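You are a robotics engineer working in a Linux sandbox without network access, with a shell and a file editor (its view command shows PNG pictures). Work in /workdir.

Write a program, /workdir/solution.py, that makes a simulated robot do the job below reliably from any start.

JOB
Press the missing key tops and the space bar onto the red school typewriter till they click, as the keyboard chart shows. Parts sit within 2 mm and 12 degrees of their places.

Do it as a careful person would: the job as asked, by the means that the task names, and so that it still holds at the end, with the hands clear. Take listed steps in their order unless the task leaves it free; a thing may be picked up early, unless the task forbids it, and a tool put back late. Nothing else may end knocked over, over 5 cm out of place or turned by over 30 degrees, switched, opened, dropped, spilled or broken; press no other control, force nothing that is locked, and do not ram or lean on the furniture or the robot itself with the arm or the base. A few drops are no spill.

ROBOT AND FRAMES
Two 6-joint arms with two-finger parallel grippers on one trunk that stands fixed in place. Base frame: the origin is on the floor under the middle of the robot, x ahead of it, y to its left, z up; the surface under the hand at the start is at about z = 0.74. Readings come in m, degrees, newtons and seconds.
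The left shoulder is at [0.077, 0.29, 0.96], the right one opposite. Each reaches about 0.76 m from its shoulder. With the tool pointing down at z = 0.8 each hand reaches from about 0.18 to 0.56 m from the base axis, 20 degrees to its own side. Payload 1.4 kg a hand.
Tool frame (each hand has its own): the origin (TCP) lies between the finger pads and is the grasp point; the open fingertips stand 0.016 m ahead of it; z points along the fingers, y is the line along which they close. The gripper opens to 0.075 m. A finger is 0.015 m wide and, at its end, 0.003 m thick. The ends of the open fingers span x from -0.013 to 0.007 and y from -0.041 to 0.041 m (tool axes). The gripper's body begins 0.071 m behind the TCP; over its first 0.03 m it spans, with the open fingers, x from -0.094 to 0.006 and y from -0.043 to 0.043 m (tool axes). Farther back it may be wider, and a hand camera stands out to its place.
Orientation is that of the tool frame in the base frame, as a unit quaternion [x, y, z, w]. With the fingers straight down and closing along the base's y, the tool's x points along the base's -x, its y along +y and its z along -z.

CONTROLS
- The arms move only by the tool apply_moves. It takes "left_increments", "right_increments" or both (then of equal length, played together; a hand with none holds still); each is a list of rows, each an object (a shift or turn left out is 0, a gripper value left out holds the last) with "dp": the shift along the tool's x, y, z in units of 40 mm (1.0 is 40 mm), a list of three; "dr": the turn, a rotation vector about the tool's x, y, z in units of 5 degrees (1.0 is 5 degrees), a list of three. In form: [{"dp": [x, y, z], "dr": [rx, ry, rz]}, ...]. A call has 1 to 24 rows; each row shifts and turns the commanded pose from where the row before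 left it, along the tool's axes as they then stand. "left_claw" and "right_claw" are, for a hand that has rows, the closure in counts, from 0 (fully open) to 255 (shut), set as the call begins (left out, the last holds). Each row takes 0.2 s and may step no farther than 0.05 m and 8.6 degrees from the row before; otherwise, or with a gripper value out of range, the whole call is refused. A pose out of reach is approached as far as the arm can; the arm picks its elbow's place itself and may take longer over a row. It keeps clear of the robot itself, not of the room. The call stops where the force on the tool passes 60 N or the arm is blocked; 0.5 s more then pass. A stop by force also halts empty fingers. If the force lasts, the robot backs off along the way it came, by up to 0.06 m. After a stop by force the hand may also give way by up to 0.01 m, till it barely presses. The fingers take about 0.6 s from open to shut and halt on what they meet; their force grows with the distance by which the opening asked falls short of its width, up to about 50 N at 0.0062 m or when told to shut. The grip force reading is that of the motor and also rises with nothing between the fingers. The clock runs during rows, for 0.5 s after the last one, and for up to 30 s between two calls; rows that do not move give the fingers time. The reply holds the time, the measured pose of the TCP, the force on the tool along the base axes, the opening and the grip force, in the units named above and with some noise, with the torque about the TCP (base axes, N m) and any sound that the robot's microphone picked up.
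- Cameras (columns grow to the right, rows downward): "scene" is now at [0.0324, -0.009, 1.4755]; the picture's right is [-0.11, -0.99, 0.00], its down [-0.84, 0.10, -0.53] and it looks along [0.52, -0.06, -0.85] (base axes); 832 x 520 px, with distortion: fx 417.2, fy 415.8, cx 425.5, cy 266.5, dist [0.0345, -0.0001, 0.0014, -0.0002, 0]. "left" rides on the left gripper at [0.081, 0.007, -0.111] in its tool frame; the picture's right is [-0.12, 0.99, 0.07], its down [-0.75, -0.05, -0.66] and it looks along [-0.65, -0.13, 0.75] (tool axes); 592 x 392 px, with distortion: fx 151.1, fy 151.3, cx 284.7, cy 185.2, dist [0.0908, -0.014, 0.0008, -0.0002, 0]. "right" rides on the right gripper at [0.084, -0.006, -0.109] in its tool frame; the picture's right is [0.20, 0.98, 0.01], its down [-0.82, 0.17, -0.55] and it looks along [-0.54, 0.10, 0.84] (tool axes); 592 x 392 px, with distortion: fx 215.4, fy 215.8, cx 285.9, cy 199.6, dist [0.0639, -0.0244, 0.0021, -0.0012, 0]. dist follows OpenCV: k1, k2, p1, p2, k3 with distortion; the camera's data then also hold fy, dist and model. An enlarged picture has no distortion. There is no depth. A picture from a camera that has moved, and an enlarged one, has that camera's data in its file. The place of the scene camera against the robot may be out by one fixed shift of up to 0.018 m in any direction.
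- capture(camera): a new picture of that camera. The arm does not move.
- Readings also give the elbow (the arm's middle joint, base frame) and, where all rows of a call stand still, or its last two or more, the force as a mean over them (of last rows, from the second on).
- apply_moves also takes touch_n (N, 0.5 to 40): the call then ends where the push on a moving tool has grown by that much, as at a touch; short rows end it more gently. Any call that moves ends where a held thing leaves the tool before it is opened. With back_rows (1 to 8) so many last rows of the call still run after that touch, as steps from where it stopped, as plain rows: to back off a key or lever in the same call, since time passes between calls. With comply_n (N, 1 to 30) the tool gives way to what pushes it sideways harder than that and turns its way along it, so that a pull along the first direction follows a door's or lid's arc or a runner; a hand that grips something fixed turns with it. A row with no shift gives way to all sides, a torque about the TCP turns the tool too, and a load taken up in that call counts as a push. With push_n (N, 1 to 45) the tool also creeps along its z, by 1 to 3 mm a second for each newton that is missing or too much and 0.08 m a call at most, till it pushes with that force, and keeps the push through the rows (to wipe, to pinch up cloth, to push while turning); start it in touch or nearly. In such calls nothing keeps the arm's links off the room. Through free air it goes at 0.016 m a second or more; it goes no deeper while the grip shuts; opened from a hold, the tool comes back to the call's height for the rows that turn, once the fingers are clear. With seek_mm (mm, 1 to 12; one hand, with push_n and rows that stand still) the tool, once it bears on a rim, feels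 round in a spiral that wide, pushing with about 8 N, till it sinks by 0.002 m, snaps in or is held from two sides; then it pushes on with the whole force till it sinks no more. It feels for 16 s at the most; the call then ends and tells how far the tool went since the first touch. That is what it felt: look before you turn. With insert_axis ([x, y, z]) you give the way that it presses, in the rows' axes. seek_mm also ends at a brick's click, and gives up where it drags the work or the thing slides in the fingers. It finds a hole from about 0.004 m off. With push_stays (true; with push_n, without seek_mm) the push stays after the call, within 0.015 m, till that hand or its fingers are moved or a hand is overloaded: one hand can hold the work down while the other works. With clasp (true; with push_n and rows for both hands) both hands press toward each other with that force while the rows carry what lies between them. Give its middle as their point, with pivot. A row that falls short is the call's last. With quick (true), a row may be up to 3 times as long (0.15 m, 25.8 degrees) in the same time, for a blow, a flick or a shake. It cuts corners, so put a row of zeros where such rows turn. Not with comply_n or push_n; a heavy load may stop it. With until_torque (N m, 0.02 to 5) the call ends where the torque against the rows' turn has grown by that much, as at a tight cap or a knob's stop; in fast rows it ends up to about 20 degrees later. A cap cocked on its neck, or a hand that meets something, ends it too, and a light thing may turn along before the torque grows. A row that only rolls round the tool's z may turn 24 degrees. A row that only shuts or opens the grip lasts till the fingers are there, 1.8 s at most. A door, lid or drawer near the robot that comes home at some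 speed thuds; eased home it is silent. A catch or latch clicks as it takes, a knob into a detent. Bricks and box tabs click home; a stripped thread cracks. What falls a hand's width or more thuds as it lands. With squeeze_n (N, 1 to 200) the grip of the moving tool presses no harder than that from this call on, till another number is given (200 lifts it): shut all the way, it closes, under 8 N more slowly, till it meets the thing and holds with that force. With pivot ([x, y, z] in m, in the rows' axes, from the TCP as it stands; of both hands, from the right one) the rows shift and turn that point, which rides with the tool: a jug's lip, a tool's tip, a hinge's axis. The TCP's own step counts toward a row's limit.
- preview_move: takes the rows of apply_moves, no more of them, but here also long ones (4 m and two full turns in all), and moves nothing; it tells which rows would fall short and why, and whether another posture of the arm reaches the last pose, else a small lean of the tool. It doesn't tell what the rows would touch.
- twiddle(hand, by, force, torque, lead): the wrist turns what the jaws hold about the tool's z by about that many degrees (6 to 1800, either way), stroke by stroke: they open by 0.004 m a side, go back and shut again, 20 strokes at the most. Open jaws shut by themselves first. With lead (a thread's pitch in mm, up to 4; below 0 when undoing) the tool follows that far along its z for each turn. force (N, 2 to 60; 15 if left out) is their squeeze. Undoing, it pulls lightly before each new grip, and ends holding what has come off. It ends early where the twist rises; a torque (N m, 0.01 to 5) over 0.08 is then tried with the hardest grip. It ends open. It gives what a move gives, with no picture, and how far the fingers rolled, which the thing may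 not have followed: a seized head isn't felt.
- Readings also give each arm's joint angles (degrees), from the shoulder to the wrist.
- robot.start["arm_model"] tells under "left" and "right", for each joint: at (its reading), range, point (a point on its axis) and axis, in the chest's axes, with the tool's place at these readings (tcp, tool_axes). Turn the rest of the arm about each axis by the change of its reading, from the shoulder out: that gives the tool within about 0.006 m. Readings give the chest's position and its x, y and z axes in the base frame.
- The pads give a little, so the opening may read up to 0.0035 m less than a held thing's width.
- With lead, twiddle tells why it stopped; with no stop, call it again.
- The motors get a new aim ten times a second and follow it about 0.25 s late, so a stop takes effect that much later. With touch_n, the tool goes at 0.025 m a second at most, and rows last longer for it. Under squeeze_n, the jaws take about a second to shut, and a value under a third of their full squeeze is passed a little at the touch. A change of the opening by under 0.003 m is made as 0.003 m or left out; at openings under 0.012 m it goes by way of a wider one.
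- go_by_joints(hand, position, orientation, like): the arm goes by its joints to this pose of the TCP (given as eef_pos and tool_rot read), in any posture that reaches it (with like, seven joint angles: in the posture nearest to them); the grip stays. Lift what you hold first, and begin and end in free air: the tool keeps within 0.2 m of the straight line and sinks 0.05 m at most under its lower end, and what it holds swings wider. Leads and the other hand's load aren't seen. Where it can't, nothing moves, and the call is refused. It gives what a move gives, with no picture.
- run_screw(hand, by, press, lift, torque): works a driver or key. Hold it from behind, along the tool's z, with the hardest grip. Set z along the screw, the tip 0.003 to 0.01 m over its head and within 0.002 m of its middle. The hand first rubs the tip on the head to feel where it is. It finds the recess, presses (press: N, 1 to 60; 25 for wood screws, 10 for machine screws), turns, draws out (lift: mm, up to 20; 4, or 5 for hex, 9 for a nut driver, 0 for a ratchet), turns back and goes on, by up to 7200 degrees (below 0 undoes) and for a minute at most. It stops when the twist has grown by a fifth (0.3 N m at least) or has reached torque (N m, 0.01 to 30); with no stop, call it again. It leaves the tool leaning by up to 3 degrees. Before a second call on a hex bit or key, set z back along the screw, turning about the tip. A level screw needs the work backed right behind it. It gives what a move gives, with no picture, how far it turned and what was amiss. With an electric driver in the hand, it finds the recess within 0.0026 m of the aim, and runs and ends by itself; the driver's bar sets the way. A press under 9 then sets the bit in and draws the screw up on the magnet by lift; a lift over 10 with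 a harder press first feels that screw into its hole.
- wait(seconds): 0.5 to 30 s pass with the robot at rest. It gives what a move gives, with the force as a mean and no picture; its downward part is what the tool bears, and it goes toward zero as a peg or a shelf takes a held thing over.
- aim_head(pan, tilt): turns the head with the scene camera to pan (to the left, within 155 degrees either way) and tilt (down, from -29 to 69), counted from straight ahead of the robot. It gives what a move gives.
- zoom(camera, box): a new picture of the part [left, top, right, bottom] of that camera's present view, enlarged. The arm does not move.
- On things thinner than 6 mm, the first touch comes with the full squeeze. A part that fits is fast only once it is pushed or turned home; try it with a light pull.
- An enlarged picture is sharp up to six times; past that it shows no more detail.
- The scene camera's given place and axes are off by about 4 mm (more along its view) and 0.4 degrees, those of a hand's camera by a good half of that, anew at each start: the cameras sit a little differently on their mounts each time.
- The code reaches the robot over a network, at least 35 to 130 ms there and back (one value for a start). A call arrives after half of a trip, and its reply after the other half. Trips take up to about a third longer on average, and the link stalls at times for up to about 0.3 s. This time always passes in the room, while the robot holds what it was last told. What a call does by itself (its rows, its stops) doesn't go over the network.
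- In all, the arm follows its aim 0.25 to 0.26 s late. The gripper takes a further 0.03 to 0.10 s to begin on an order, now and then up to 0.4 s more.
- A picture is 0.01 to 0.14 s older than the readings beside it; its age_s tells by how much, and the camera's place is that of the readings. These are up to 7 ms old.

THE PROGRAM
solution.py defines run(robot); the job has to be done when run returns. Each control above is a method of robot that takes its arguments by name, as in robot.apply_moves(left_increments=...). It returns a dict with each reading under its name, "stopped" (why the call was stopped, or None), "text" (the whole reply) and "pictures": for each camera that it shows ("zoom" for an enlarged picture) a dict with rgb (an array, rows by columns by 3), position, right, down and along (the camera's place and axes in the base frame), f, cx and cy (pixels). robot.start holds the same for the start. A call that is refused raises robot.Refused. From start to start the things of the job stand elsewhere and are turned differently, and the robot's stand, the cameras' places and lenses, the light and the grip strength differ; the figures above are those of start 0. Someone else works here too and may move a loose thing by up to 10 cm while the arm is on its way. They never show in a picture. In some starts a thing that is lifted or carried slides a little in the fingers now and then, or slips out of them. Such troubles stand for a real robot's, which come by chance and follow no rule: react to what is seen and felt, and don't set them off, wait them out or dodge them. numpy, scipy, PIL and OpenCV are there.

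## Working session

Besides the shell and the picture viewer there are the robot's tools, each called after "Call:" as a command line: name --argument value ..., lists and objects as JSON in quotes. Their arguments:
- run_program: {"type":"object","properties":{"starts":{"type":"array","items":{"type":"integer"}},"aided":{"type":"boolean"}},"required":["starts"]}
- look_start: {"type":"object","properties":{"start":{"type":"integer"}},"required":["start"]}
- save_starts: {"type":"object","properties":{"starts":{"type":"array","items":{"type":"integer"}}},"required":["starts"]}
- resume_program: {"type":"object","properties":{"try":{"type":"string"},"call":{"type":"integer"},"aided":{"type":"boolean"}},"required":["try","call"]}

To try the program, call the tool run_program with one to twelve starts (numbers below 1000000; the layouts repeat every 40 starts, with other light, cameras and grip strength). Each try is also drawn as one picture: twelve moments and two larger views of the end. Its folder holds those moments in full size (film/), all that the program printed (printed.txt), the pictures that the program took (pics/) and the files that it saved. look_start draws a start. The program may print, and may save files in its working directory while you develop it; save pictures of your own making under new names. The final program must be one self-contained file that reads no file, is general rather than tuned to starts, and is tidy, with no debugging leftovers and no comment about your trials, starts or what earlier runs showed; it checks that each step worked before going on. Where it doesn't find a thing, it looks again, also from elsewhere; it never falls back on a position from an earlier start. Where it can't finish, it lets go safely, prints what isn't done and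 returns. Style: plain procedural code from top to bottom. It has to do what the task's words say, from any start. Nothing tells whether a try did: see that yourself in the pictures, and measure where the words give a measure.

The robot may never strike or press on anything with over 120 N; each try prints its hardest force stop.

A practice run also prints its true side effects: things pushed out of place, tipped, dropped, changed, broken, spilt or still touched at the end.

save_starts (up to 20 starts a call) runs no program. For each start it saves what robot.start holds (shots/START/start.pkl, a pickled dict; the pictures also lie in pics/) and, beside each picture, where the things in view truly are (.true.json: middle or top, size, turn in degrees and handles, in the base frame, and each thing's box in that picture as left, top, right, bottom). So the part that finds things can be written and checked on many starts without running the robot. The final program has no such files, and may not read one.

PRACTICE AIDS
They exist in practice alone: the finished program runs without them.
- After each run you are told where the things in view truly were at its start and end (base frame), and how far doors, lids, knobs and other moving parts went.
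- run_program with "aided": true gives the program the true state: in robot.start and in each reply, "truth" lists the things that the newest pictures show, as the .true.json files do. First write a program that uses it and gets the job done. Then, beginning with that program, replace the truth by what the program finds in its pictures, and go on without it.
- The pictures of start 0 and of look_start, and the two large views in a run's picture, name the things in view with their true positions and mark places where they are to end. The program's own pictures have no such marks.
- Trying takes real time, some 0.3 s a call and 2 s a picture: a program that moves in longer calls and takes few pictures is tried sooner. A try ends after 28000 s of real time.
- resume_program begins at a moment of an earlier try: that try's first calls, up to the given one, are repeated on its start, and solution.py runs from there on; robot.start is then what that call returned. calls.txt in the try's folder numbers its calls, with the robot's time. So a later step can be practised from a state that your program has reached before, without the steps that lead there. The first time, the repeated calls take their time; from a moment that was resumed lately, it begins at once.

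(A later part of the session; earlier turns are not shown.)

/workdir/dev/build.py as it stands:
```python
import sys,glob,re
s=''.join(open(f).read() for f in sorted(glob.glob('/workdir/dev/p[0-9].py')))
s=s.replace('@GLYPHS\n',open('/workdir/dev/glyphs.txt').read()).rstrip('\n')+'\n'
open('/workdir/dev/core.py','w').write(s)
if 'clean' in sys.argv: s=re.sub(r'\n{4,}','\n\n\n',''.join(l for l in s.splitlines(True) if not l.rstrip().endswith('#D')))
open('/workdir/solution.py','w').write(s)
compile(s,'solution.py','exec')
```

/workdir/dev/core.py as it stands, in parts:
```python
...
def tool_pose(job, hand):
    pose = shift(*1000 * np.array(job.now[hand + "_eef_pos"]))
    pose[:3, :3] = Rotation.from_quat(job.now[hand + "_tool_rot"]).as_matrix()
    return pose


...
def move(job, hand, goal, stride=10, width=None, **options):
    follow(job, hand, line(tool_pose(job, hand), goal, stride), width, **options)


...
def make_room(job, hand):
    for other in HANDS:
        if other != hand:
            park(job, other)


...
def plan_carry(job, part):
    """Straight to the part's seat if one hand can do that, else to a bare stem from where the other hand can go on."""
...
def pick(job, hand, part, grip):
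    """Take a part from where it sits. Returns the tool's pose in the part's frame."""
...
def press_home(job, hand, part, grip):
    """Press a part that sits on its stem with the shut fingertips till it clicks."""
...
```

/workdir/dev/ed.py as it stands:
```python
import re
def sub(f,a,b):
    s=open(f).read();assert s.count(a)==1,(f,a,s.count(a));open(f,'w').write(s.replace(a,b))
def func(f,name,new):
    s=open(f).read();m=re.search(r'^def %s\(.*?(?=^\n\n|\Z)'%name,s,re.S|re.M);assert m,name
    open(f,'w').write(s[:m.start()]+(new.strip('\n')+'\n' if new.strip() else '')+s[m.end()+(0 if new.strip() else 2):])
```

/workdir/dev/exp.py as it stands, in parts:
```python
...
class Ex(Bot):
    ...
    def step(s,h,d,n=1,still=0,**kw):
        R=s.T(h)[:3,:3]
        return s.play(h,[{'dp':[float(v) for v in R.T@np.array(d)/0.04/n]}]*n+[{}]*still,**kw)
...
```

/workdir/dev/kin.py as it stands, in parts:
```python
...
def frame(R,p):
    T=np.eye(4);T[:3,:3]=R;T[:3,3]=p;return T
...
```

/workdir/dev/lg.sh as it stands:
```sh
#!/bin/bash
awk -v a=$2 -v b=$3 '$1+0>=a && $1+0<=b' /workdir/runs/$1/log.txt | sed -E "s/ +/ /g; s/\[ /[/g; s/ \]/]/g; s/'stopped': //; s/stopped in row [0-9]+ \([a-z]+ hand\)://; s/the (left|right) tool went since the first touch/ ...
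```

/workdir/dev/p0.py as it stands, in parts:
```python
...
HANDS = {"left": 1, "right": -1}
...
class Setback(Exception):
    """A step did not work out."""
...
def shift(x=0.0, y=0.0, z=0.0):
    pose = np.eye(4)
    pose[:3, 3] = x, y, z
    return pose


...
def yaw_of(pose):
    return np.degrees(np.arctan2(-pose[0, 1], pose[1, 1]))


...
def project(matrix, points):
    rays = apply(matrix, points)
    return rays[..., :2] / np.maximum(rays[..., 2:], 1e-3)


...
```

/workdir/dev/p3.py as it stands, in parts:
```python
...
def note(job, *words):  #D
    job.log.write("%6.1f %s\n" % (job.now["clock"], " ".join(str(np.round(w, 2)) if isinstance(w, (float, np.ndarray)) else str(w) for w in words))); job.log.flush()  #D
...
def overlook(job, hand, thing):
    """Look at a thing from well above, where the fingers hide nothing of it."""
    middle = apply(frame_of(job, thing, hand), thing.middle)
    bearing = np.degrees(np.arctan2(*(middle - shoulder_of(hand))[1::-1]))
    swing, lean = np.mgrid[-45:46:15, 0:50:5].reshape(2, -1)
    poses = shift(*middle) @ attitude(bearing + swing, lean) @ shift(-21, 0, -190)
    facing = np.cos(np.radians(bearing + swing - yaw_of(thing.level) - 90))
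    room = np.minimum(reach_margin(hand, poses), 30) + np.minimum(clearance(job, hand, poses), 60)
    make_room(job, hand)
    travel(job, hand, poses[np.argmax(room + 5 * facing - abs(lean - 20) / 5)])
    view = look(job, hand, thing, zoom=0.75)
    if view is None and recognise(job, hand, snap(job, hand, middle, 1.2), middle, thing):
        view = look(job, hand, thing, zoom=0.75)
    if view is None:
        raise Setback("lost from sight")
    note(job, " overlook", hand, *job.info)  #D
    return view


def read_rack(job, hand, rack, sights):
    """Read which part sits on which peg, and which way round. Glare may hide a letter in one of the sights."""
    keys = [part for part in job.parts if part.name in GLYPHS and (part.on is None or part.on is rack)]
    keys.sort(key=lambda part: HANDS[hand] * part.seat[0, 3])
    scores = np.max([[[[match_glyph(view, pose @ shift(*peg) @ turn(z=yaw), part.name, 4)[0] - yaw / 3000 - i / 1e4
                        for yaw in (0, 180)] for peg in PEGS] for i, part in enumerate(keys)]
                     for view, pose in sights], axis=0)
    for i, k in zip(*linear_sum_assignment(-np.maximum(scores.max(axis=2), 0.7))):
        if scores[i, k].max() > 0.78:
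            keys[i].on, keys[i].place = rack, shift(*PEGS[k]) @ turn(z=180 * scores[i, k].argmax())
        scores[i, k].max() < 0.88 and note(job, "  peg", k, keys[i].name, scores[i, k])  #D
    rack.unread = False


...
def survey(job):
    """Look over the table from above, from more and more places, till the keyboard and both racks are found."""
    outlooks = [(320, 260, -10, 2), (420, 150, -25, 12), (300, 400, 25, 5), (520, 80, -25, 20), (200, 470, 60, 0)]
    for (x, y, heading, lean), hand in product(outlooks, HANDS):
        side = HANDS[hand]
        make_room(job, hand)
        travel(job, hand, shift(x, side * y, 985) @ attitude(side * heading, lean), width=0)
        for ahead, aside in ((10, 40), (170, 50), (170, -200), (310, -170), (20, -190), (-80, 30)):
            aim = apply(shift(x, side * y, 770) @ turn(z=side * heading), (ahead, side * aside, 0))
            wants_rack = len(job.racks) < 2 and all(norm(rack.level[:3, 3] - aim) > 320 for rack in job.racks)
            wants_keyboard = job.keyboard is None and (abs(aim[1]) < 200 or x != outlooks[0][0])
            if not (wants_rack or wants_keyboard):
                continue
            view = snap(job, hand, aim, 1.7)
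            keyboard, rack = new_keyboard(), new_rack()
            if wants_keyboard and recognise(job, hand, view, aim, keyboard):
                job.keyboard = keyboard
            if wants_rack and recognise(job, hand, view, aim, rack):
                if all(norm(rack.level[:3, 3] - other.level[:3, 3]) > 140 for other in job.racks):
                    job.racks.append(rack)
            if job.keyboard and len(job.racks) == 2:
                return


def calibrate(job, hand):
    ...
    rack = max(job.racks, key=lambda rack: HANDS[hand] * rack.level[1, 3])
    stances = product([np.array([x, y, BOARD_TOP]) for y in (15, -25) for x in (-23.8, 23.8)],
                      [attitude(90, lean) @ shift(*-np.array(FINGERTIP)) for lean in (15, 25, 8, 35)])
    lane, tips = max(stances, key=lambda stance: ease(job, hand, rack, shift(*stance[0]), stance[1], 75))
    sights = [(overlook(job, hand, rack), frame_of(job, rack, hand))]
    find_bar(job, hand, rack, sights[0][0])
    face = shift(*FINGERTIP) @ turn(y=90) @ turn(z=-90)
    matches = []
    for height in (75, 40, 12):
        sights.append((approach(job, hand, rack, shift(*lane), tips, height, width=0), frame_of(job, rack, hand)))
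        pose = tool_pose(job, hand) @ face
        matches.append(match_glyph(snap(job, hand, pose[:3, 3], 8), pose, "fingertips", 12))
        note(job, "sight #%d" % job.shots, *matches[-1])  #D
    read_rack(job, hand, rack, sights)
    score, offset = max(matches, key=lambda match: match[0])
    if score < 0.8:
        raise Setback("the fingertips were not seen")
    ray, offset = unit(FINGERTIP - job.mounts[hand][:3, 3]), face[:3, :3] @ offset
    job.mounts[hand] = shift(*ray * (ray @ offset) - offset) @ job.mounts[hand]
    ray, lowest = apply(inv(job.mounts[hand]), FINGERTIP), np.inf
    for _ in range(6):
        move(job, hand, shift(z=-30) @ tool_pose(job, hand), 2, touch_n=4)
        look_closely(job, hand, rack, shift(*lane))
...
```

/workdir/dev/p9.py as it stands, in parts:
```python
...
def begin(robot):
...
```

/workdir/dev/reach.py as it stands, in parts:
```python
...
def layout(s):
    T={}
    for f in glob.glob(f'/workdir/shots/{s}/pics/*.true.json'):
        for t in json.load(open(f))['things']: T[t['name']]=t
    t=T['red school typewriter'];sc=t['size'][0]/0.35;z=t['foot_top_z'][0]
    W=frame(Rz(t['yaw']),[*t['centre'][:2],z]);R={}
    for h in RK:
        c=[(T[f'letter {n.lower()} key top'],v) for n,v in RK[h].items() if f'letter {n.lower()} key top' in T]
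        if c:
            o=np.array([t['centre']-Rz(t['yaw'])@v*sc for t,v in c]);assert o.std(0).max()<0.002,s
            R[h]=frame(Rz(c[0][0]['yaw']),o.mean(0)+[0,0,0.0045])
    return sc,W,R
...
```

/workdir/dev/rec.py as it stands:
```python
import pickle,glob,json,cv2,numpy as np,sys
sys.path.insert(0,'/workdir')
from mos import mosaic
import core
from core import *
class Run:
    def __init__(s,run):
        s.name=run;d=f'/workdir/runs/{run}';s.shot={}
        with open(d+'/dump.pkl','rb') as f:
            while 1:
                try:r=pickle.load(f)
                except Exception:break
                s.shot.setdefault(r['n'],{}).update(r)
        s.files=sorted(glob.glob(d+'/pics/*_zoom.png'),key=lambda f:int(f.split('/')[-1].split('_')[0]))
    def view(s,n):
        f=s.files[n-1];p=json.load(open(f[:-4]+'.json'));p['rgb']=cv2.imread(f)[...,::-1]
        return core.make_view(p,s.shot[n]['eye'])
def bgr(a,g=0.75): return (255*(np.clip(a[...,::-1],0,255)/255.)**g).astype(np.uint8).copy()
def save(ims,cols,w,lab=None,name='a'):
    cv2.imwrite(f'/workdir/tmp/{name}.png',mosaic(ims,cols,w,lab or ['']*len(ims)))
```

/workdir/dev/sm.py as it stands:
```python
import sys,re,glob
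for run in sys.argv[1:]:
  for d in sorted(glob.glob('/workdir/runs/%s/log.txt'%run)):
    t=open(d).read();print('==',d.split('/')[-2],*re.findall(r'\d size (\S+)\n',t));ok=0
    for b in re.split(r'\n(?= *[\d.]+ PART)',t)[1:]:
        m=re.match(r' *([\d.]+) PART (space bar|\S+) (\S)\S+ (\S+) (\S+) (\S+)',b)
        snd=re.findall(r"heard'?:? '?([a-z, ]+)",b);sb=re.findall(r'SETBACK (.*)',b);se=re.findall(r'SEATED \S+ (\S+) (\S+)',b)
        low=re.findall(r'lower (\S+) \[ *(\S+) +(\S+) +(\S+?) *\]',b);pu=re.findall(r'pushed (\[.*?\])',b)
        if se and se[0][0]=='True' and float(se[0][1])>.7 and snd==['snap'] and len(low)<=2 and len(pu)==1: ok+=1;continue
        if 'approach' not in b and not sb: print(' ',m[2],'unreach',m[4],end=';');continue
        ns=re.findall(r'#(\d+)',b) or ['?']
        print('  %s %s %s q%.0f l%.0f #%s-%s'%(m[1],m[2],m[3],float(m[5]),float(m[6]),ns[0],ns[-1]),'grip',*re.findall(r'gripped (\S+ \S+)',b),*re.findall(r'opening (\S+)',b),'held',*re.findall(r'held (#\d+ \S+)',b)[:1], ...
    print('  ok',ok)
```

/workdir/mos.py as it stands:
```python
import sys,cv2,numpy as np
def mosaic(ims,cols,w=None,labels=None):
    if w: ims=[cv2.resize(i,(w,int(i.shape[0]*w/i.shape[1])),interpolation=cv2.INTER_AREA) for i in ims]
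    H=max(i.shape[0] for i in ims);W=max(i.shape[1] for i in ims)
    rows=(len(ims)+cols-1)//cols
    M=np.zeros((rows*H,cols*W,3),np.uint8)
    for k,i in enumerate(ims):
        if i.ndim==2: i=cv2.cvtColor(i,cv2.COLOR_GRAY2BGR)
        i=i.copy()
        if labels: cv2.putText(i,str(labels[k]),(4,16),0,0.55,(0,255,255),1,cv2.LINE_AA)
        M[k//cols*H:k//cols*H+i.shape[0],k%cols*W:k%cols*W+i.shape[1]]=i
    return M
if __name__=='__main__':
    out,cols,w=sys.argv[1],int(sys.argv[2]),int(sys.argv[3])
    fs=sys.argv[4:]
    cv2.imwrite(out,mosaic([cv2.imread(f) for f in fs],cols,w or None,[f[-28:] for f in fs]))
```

View /workdir/tmp/a.png

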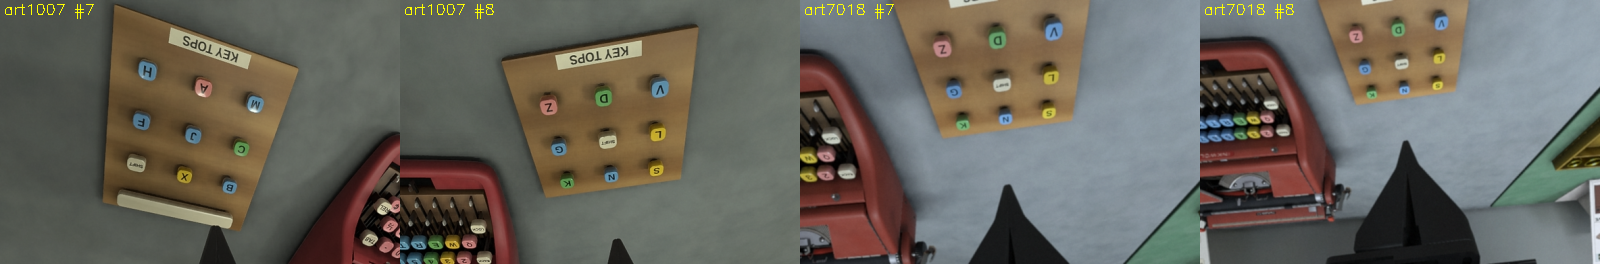

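```bash
cd /workdir/dev; cat > e19.py <<'E'
from ed import *
sub('p3.py','@ shift(-21, 0, -190)','@ shift(20, 0, -200)')
sub('p3.py','''    for height in (75, 40, 12):
''','''    for height in (75, 40, 12):
        read_rack(job, hand, rack, sights)
''')
sub('p3.py','''    read_rack(job, hand, rack, sights)
    score, offset''','''    score, offset''')
sub('p3.py','''    for i, k in zip(*linear_sum''','''    for part in keys:
        part.on = None
    for i, k in zip(*linear_sum''')
func('p9.py','run','''def attempt(job, step, *arguments):
    """Run a step. If it doesn't work out, raise the hands off the work and tell so."""
    try:
        step(job, *arguments)
        return True
    except (Setback, job.robot.Refused) as setback:
        note(job, "SETBACK", setback)  #D
        job.trouble = str(setback)
    for hand in HANDS:
        if tool_pose(job, hand)[2, 3] < 870:
            move(job, hand, shift(z=35) @ tool_pose(job, hand), 5)
    return False


def at_seat(job, part):
    return part.on is job.keyboard and norm(part.place[:2, 3] - part.seat[:2, 3]) < 1


def advance(job, part):
    """Carry a part on toward its seat, and press it home once it is there."""
    carry = plan_carry(job, part)
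    note(job, "PART", part.name, carry.hand, carry.room, yaw_of(carry.grip) - 90, np.degrees(np.arcsin(-carry.grip[2, 0])), carry.target[1][:2, 3], time.process_time())  #D
    if carry.room < 3:
        raise Setback("out of reach")
    make_room(job, carry.hand)
    if not at_seat(job, part):
        source = part.on, part.place
        grip = pick(job, carry.hand, part, carry.grip)
        for target in (carry.target, carry.target, source, source):
            if part.on == carry.hand:
                attempt(job, set_down, carry.hand, part, grip, *target)
    if at_seat(job, part):
        press_home(job, carry.hand, part, carry.grip)


def run(robot):
    cv2.setNumThreads(1)
    job = begin(robot)
    if any(attempt(job, survey) and attempt(job, calibrate_both) for _ in range(2)):
        for part in job.parts:
            for _ in range(4):
                if part.on is not None and not part.clicked and not any(other.on in list(HANDS) for other in job.parts):
                    attempt(job, advance, part)
    for hand in HANDS:
        attempt(job, park, hand)
    print("not done:", *[part.name for part in job.parts if not part.clicked])
''')
sub('p3.py','''            if job.keyboard and len(job.racks) == 2:
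                return
''','''            if job.keyboard and len(job.racks) == 2:
                return
    raise Setback("the typewriter and its two racks were not all found")
''')
sub('p3.py','''    for (x, y, heading, lean), hand in product(outlooks, HANDS):
''','''    for (x, y, heading, lean), hand in product(outlooks, HANDS):
        if job.keyboard and len(job.racks) == 2:
            return
''')
E
python3 e19.py; python3 build.py; cat > lay.py <<'E'
from reach import *
import cv2
ims=[]
for s in map(int,sys.argv[1:]):
    sc,W,R=layout(s);im=np.full((330,440,3),255,np.uint8)
    def P(p): return (int(220-p[1]*330),int(300-p[0]*330))
    def box(F,x0,x1,y0,y1,c): cv2.polylines(im,[np.array([P(F@[x*sc/1000,y*sc/1000,0,1]) for x,y in((x0,y0),(x1,y0),(x1,y1),(x0,y1))])],True,c)
    for b in [(-125,140,-150,-35),(-130,145,-35,55),(-165,175,55,148)]: box(W,*b,(0,0,255))
    box(W,-95,111,-125,-86,(0,150,0))
    for h in R: box(R[h],-78,78,-76,70 if h=='left' else 100,(0,100,150))
    T={}
    for f in glob.glob(f'/workdir/shots/{s}/pics/*.true.json'):
        for t in json.load(open(f))['things']: T[t['name']]=t
    for n,t in T.items():
        if 'key top' not in n and 'typewriter' not in n:
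            F=frame(Rz(t['yaw']),t['centre']);a,b=np.array(t['size'][:2])*500/sc;box(F,-a,a,-b,b,(200,0,0));cv2.putText(im,n[:12],P(t['centre']),0,.3,(200,0,0))
    for y in(.3,-.3): cv2.circle(im,P((.06,y)),3,0);cv2.circle(im,P((.06,y)),int(.5*330),(180,180,180))
    cv2.putText(im,'%d (%.2f %.2f) %d'%(s,W[0,3],W[1,3],np.degrees(np.arctan2(W[1,0],W[0,0]))),(5,15),0,.5,0);ims.append(im)
while len(ims)%4:ims.append(ims[0]*0)
cv2.imwrite('/workdir/tmp/a.png',np.vstack([np.hstack(ims[i:i+4]) for i in range(0,len(ims),4)]))
E
sed -i '1i import sys' lay.py; python3 lay.py 3 14 16 27 37 19 33 17 34 24 32 23
```

```text
(no output)
```

Call:
run_program --starts '[7018,2008]' --aided true

```text
start 7018: the program ran to its end; ended at 828 s after 789 calls; force stops 0; side effects: none; picture: runs/020_start7018/film.png
truly, at the start (base frame, m): red school typewriter middle [0.559, -0.072, 0.816], turned -86.0 degrees; space bar middle [0.556, -0.366, 0.761], turned 88.0 degrees; letter a key top middle [0.431, -0.361, 0.761], turned -92.0 degrees; letter s key top middle [0.469, 0.241, 0.761], turned -82.0 degrees; letter d key top middle [0.392, 0.182, 0.761], turned -82.0 degrees; letter f key top middle [0.471, -0.411, 0.761], turned -92.0 degrees; letter g key top middle [0.44, 0.14, 0.761], turned -82.0 degrees; letter h key top middle [0.429, -0.409, 0.761], turned -92.0 degrees; letter j key top middle [0.473, -0.363, 0.761], turned -92.0 degrees; letter k key top middle [0.482, 0.146, 0.761], turned -82.0 degrees; letter l key top middle [0.427, 0.235, 0.761], turned -82.0 degrees; letter z key top middle [0.399, 0.135, 0.761], turned -82.0 degrees; letter x key top middle [0.515, -0.365, 0.761], turned -92.0 degrees; letter c key top middle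 [0.475, -0.315, 0.761], turned -92.0 degrees; letter v key top middle [0.386, 0.23, 0.761], turned -82.0 degrees; letter b key top middle [0.516, -0.317, 0.761], turned -92.0 degrees
truly, at the end (base frame, m): red school typewriter middle [0.56, -0.072, 0.816], turned -87.0 degrees; space bar middle [0.437, -0.095, 0.775], turned 93.0 degrees; letter a key top middle [0.47, -0.005, 0.786], turned -87.0 degrees; letter s key top middle [0.471, -0.023, 0.786], turned -86.0 degrees; letter d key top middle [0.472, -0.042, 0.786], turned -82.0 degrees; letter f key top middle [0.473, -0.06, 0.786], turned -86.0 degrees; letter g key top middle [0.474, -0.078, 0.786], turned -87.0 degrees; letter h key top middle [0.475, -0.096, 0.786], turned -87.0 degrees; letter j key top middle [0.477, -0.114, 0.786], turned -87.0 degrees; letter k key top middle [0.478, -0.133, 0.786], turned -87.0 degrees; letter l key top middle [0.479, -0.151, 0.786], turned -87.0 degrees; letter z key top middle [0.452, -0.012, 0.778], turned -84.0 degrees; letter x key top middle [0.453, -0.031, 0.778], turned -87.0 degrees; letter c key top middle [0.454, -0.05, 0.778], turned -87.0 degrees; letter v key top middle [0.455, -0.068, 0.778], turned -82.0 degrees; letter b key top middle [0.456, -0.087, 0.778], turned -87.0 degrees
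not done:

start 2008: the program ran to its end; ended at 831 s after 858 calls; force stops 0; side effects: none; picture: runs/020_start2008/film.png
truly, at the start (base frame, m): red school typewriter middle [0.666, -0.088, 0.821], turned -105.0 degrees; space bar middle [0.566, -0.379, 0.769], turned -100.0 degrees; letter a key top middle [0.448, -0.358, 0.769], turned -100.0 degrees; letter s key top middle [0.603, 0.231, 0.769], turned -102.0 degrees; letter d key top middle [0.515, 0.203, 0.769], turned -102.0 degrees; letter f key top middle [0.479, -0.41, 0.769], turned -100.0 degrees; letter g key top middle [0.545, 0.15, 0.769], turned -102.0 degrees; letter h key top middle [0.44, -0.402, 0.769], turned -100.0 degrees; letter j key top middle [0.488, -0.365, 0.769], turned -100.0 degrees; letter k key top middle [0.584, 0.142, 0.769], turned -102.0 degrees; letter l key top middle [0.564, 0.239, 0.769], turned -102.0 degrees; letter z key top middle [0.506, 0.158, 0.769], turned -102.0 degrees; letter x key top middle [0.527, -0.372, 0.769], turned -100.0 degrees; letter c key top middle [0.496, -0.32, 0.769], turned -100.0 degrees; letter v key top middle [0.524, 0.247, 0.769], turned -102.0 degrees; letter b key top middle [0.535, -0.327, 0.769], turned -100.0 degrees
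truly, at the end (base frame, m): red school typewriter middle [0.666, -0.088, 0.821], turned -105.0 degrees; space bar middle [0.566, -0.379, 0.769], turned -100.0 degrees; letter a key top middle [0.448, -0.358, 0.769], turned -100.0 degrees; letter s key top middle [0.601, -0.018, 0.793], turned -106.0 degrees; letter d key top middle [0.596, -0.034, 0.793], turned -105.0 degrees; letter f key top middle [0.592, -0.051, 0.793], turned -105.0 degrees; letter g key top middle [0.587, -0.068, 0.793], turned -105.0 degrees; letter h key top middle [0.583, -0.085, 0.793], turned -108.0 degrees; letter j key top middle [0.578, -0.102, 0.793], turned -105.0 degrees; letter k key top middle [0.574, -0.118, 0.793], turned -104.0 degrees; letter l key top middle [0.569, -0.135, 0.793], turned -105.0 degrees; letter z key top middle [0.586, -0.002, 0.785], turned -105.0 degrees; letter x key top middle [0.582, -0.019, 0.785], turned -105.0 degrees; letter c key top middle [0.577, -0.036, 0.785], turned -105.0 degrees; letter v key top middle [0.572, -0.053, 0.785], turned -105.0 degrees; letter b key top middle [0.568, -0.07, 0.785], turned -105.0 degrees
not done: space bar A
```

```bash
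cd /workdir; python3 dev/sm.py '020_*'
```

```text
== 020_start2008 0.9563
  50.3 space bar r q-90 l20 #?-? grip held low push 0  out of reach
  50.3 space bar r q-90 l20 #?-? grip held low push 0  out of reach
  50.3 space bar r q-90 l20 #?-? grip held low push 0  out of reach
  50.3 space bar r q-90 l20 #?-? grip held low push 0  out of reach
  404.5 L l q0 l40 #217-233 grip 13.7 13.67 held #224 13.7 low 0:4.2 0:0.6 push 0 
  476.4 K l q0 l40 #252-269 grip 13.3 13.67 held #260 13.3 low 0:2.1 push 0 
  600.9 H r q0 l36 #313-341 grip 13.7 13.67 held #319 13.7 low 0:5.0 0:4.6 0:4.1 0:2.9 push 1 snap 0.96
  651.5 G l q0 l40 #342-374 grip 13.7 13.67 held #348 13.7 low 0:5.5 0:5.3 0:5.1 0:3.9 1.5:3.7 1.5:1.8 push 1 snap 0.95
  824.5 A r q0 l40 #?-? grip held low push 0  out of reach
  826.8 A r q0 l40 #?-? grip held low push 0  out of reach
  826.8 A r q0 l40 #?-? grip held low push 0  out of reach
  826.8 A r q0 l40 #?-? grip held low push 0  out of reach
  ok 15
== 020_start7018 1.0059
  86.3 SHIFT r q0 l28 #46-70 grip 16.6 16.7 held #57 16.6 low 0:2.7 push 2 snap 0.96
  240.6 V l q0 l28 #121-142 grip 14.0 14.38 held #126 14.0 low 0:1.6 push 3 snap 0.94
  361.4 Z l q0 l28 #176-191 grip 14.4 14.38 held #181 14.0 low 0:2.7 push 2 snap 0.96
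  427.2 L l q0 l28 #206-216 grip 14.2 14.38 held #211 14.0 low 0:0.9 push 0 
  492.0 K r q0 l40 #236-236 grip held low push 0  the hand did not get there
  500.3 K l q0 l28 #237-248 grip 14.4 14.38 held #243 14.2 low 0:1.9 push 0 
  708.4 D l q0 l28 #332-352 grip 14.4 14.38 held #338 14.0 low 0:2.5 push 2 snap 0.96
  ok 15
```

View /workdir/tmp/a.png

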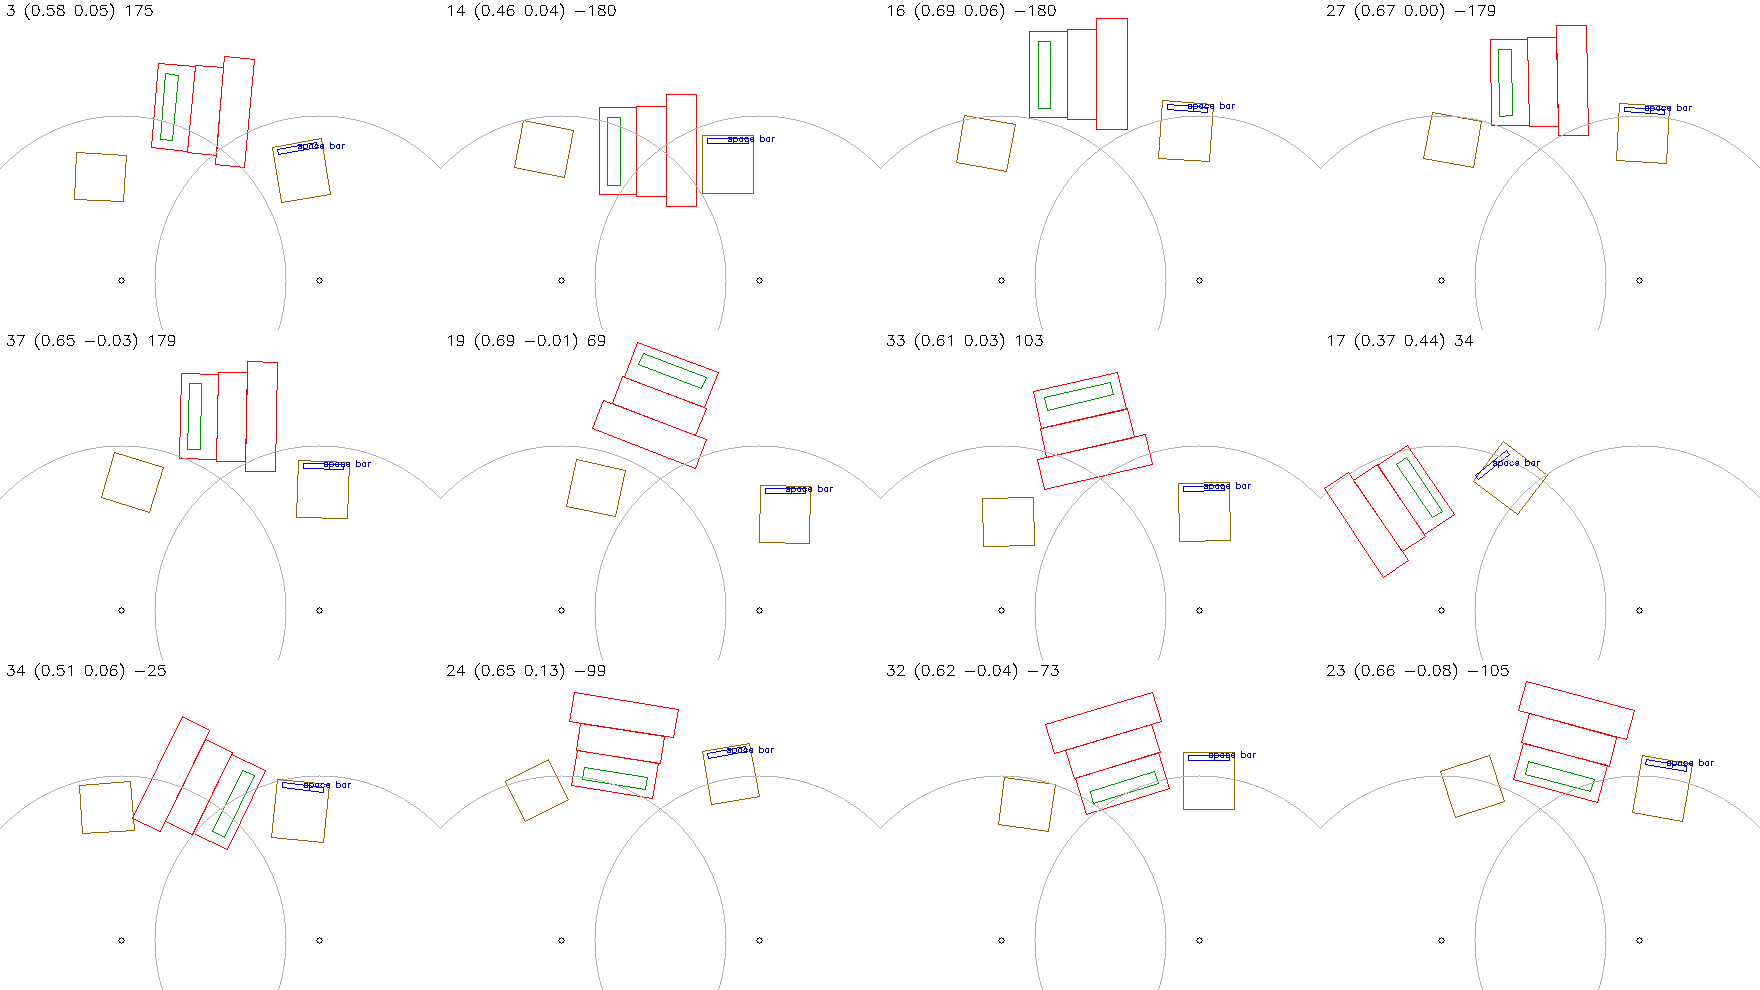

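```bash
cd /workdir/dev; cat > top.py <<'E'
import sys,json,cv2,numpy as np,pickle
ims=[]
for s in sys.argv[1:]:
    st=pickle.load(open(f'/workdir/shots/{s}/start.pkl','rb'));p=st['pictures']['scene']
    x,y=np.meshgrid(np.linspace(1.15,.15,330),np.linspace(.75,-.75,495),indexing='ij')
    d=np.dstack([x,y,x*0+.742])-p['position'];z=d@p['along'];u=(d@p['right'])/z*p['f']+p['cx'];v=(d@p['down'])/z*p['f']+p['cy']
    im=cv2.remap(np.ascontiguousarray(p['rgb'][...,::-1]),u.astype('f'),v.astype('f'),1);im=(255*(im/255)**.7).astype(np.uint8);cv2.putText(im,s+str(np.round(p['position'],1)),(5,15),0,.5,(0,255,255));ims.append(im)
cv2.imwrite('/workdir/tmp/a.png',np.vstack([np.hstack(ims[i:i+3]) for i in range(0,len(ims),3)]))
E
python3 top.py 3 14 16 27 37 19 33 17 24
```

```text
(no output)
```

View /workdir/tmp/a.png

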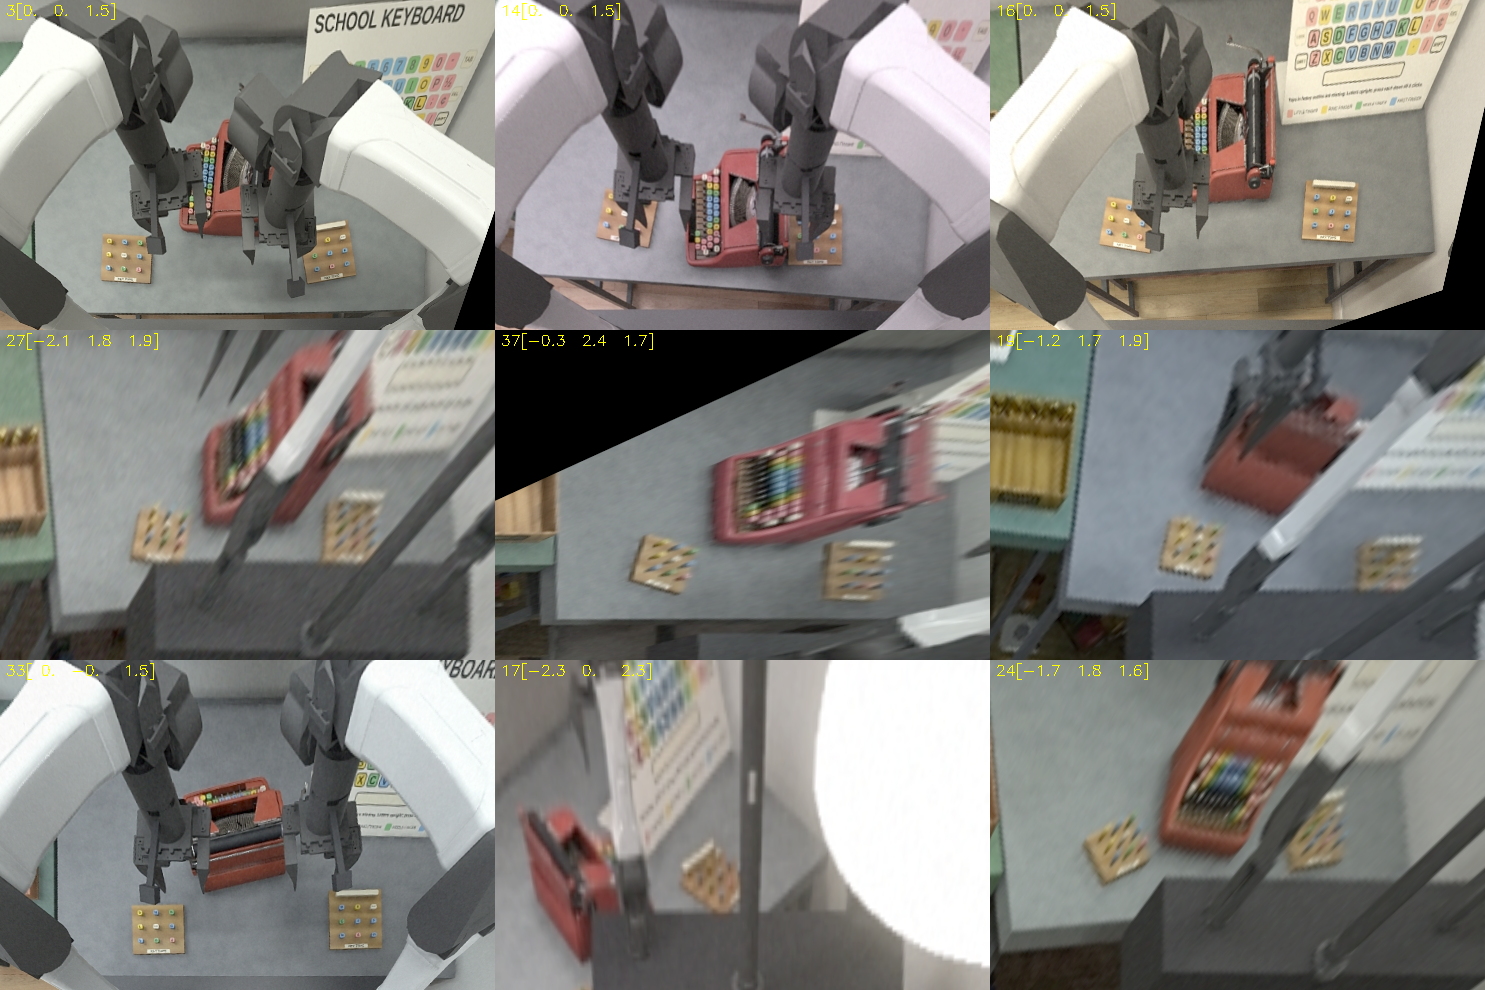

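```bash
cd /workdir/dev; ./lg.sh 020_start7018 492 500.2 230 | tail -4; grep -E "overlook|SEATED bar" ../runs/020_start7018/log.txt | cut -c1-60; cat > ov.py <<'E'
from rec import *
R=Run(sys.argv[1]);ims=[]
for n in map(int,sys.argv[2:]):
    v=R.view(n);P=R.shot[n]['pose'];im=cv2.resize(bgr(v.rgb,.6),None,fx=2,fy=2,interpolation=cv2.INTER_CUBIC)
    for x in (-95,-50,8,62,110):
        for p,c in (((x,-146,33),(0,255,0)),((x,-153,0),(255,255,0))):
            cv2.circle(im,tuple(int(a) for a in 2*project(v.matrix@P,p)),3,c,-1)
    ims.append(im[::-1,::-1].copy())
save(ims,2,900)
E
python3 ov.py 020_start7018 $(grep -E "SEATED bar" ../runs/020_start7018/log.txt | grep -o '#[0-9]*' | tr -d '#') $(grep -E "overlook" ../runs/020_start7018/log.txt | sed -n 4p| grep -o '#[0-9]*' | tr -d '#')
```

```text
 492.0 PART K right 17.26 0.0 40.0 [46.87 -86.35] 14.7
 495.5 approach 35 #236 (0, 0, 35, 36, 0.56) [-21.1, 167.0, -60.2]
 498.9 ! {'right hand out of reach, ': 'row 13 (row 13: the arm is stretched; short by 0.029 m and 5.0 degrees)'}
 498.9 SETBACK the hand did not get there
  14.0  overlook left #7 (7, 7, 63, 63, 0.15) [-0.1, 2.7, -5
  28.4  overlook left #16 (24, 24, 0, 0, 0.13) [0.9, 10.6, -
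  34.3  overlook right #17 (7, 7, 63, 63, 0.14) [5.1, 9.0, 2
  48.3  overlook right #26 (24, 24, 0, 0, 0.08) [-12.1, 9.5,
  86.3  SEATED bar True 1 #45 (14, 14, 0, 0, 0.24) [-0.8, 1.
 109.8  overlook right #55 (24, 24, 0, 0, 0.08) [-14.1, 7.6,
```

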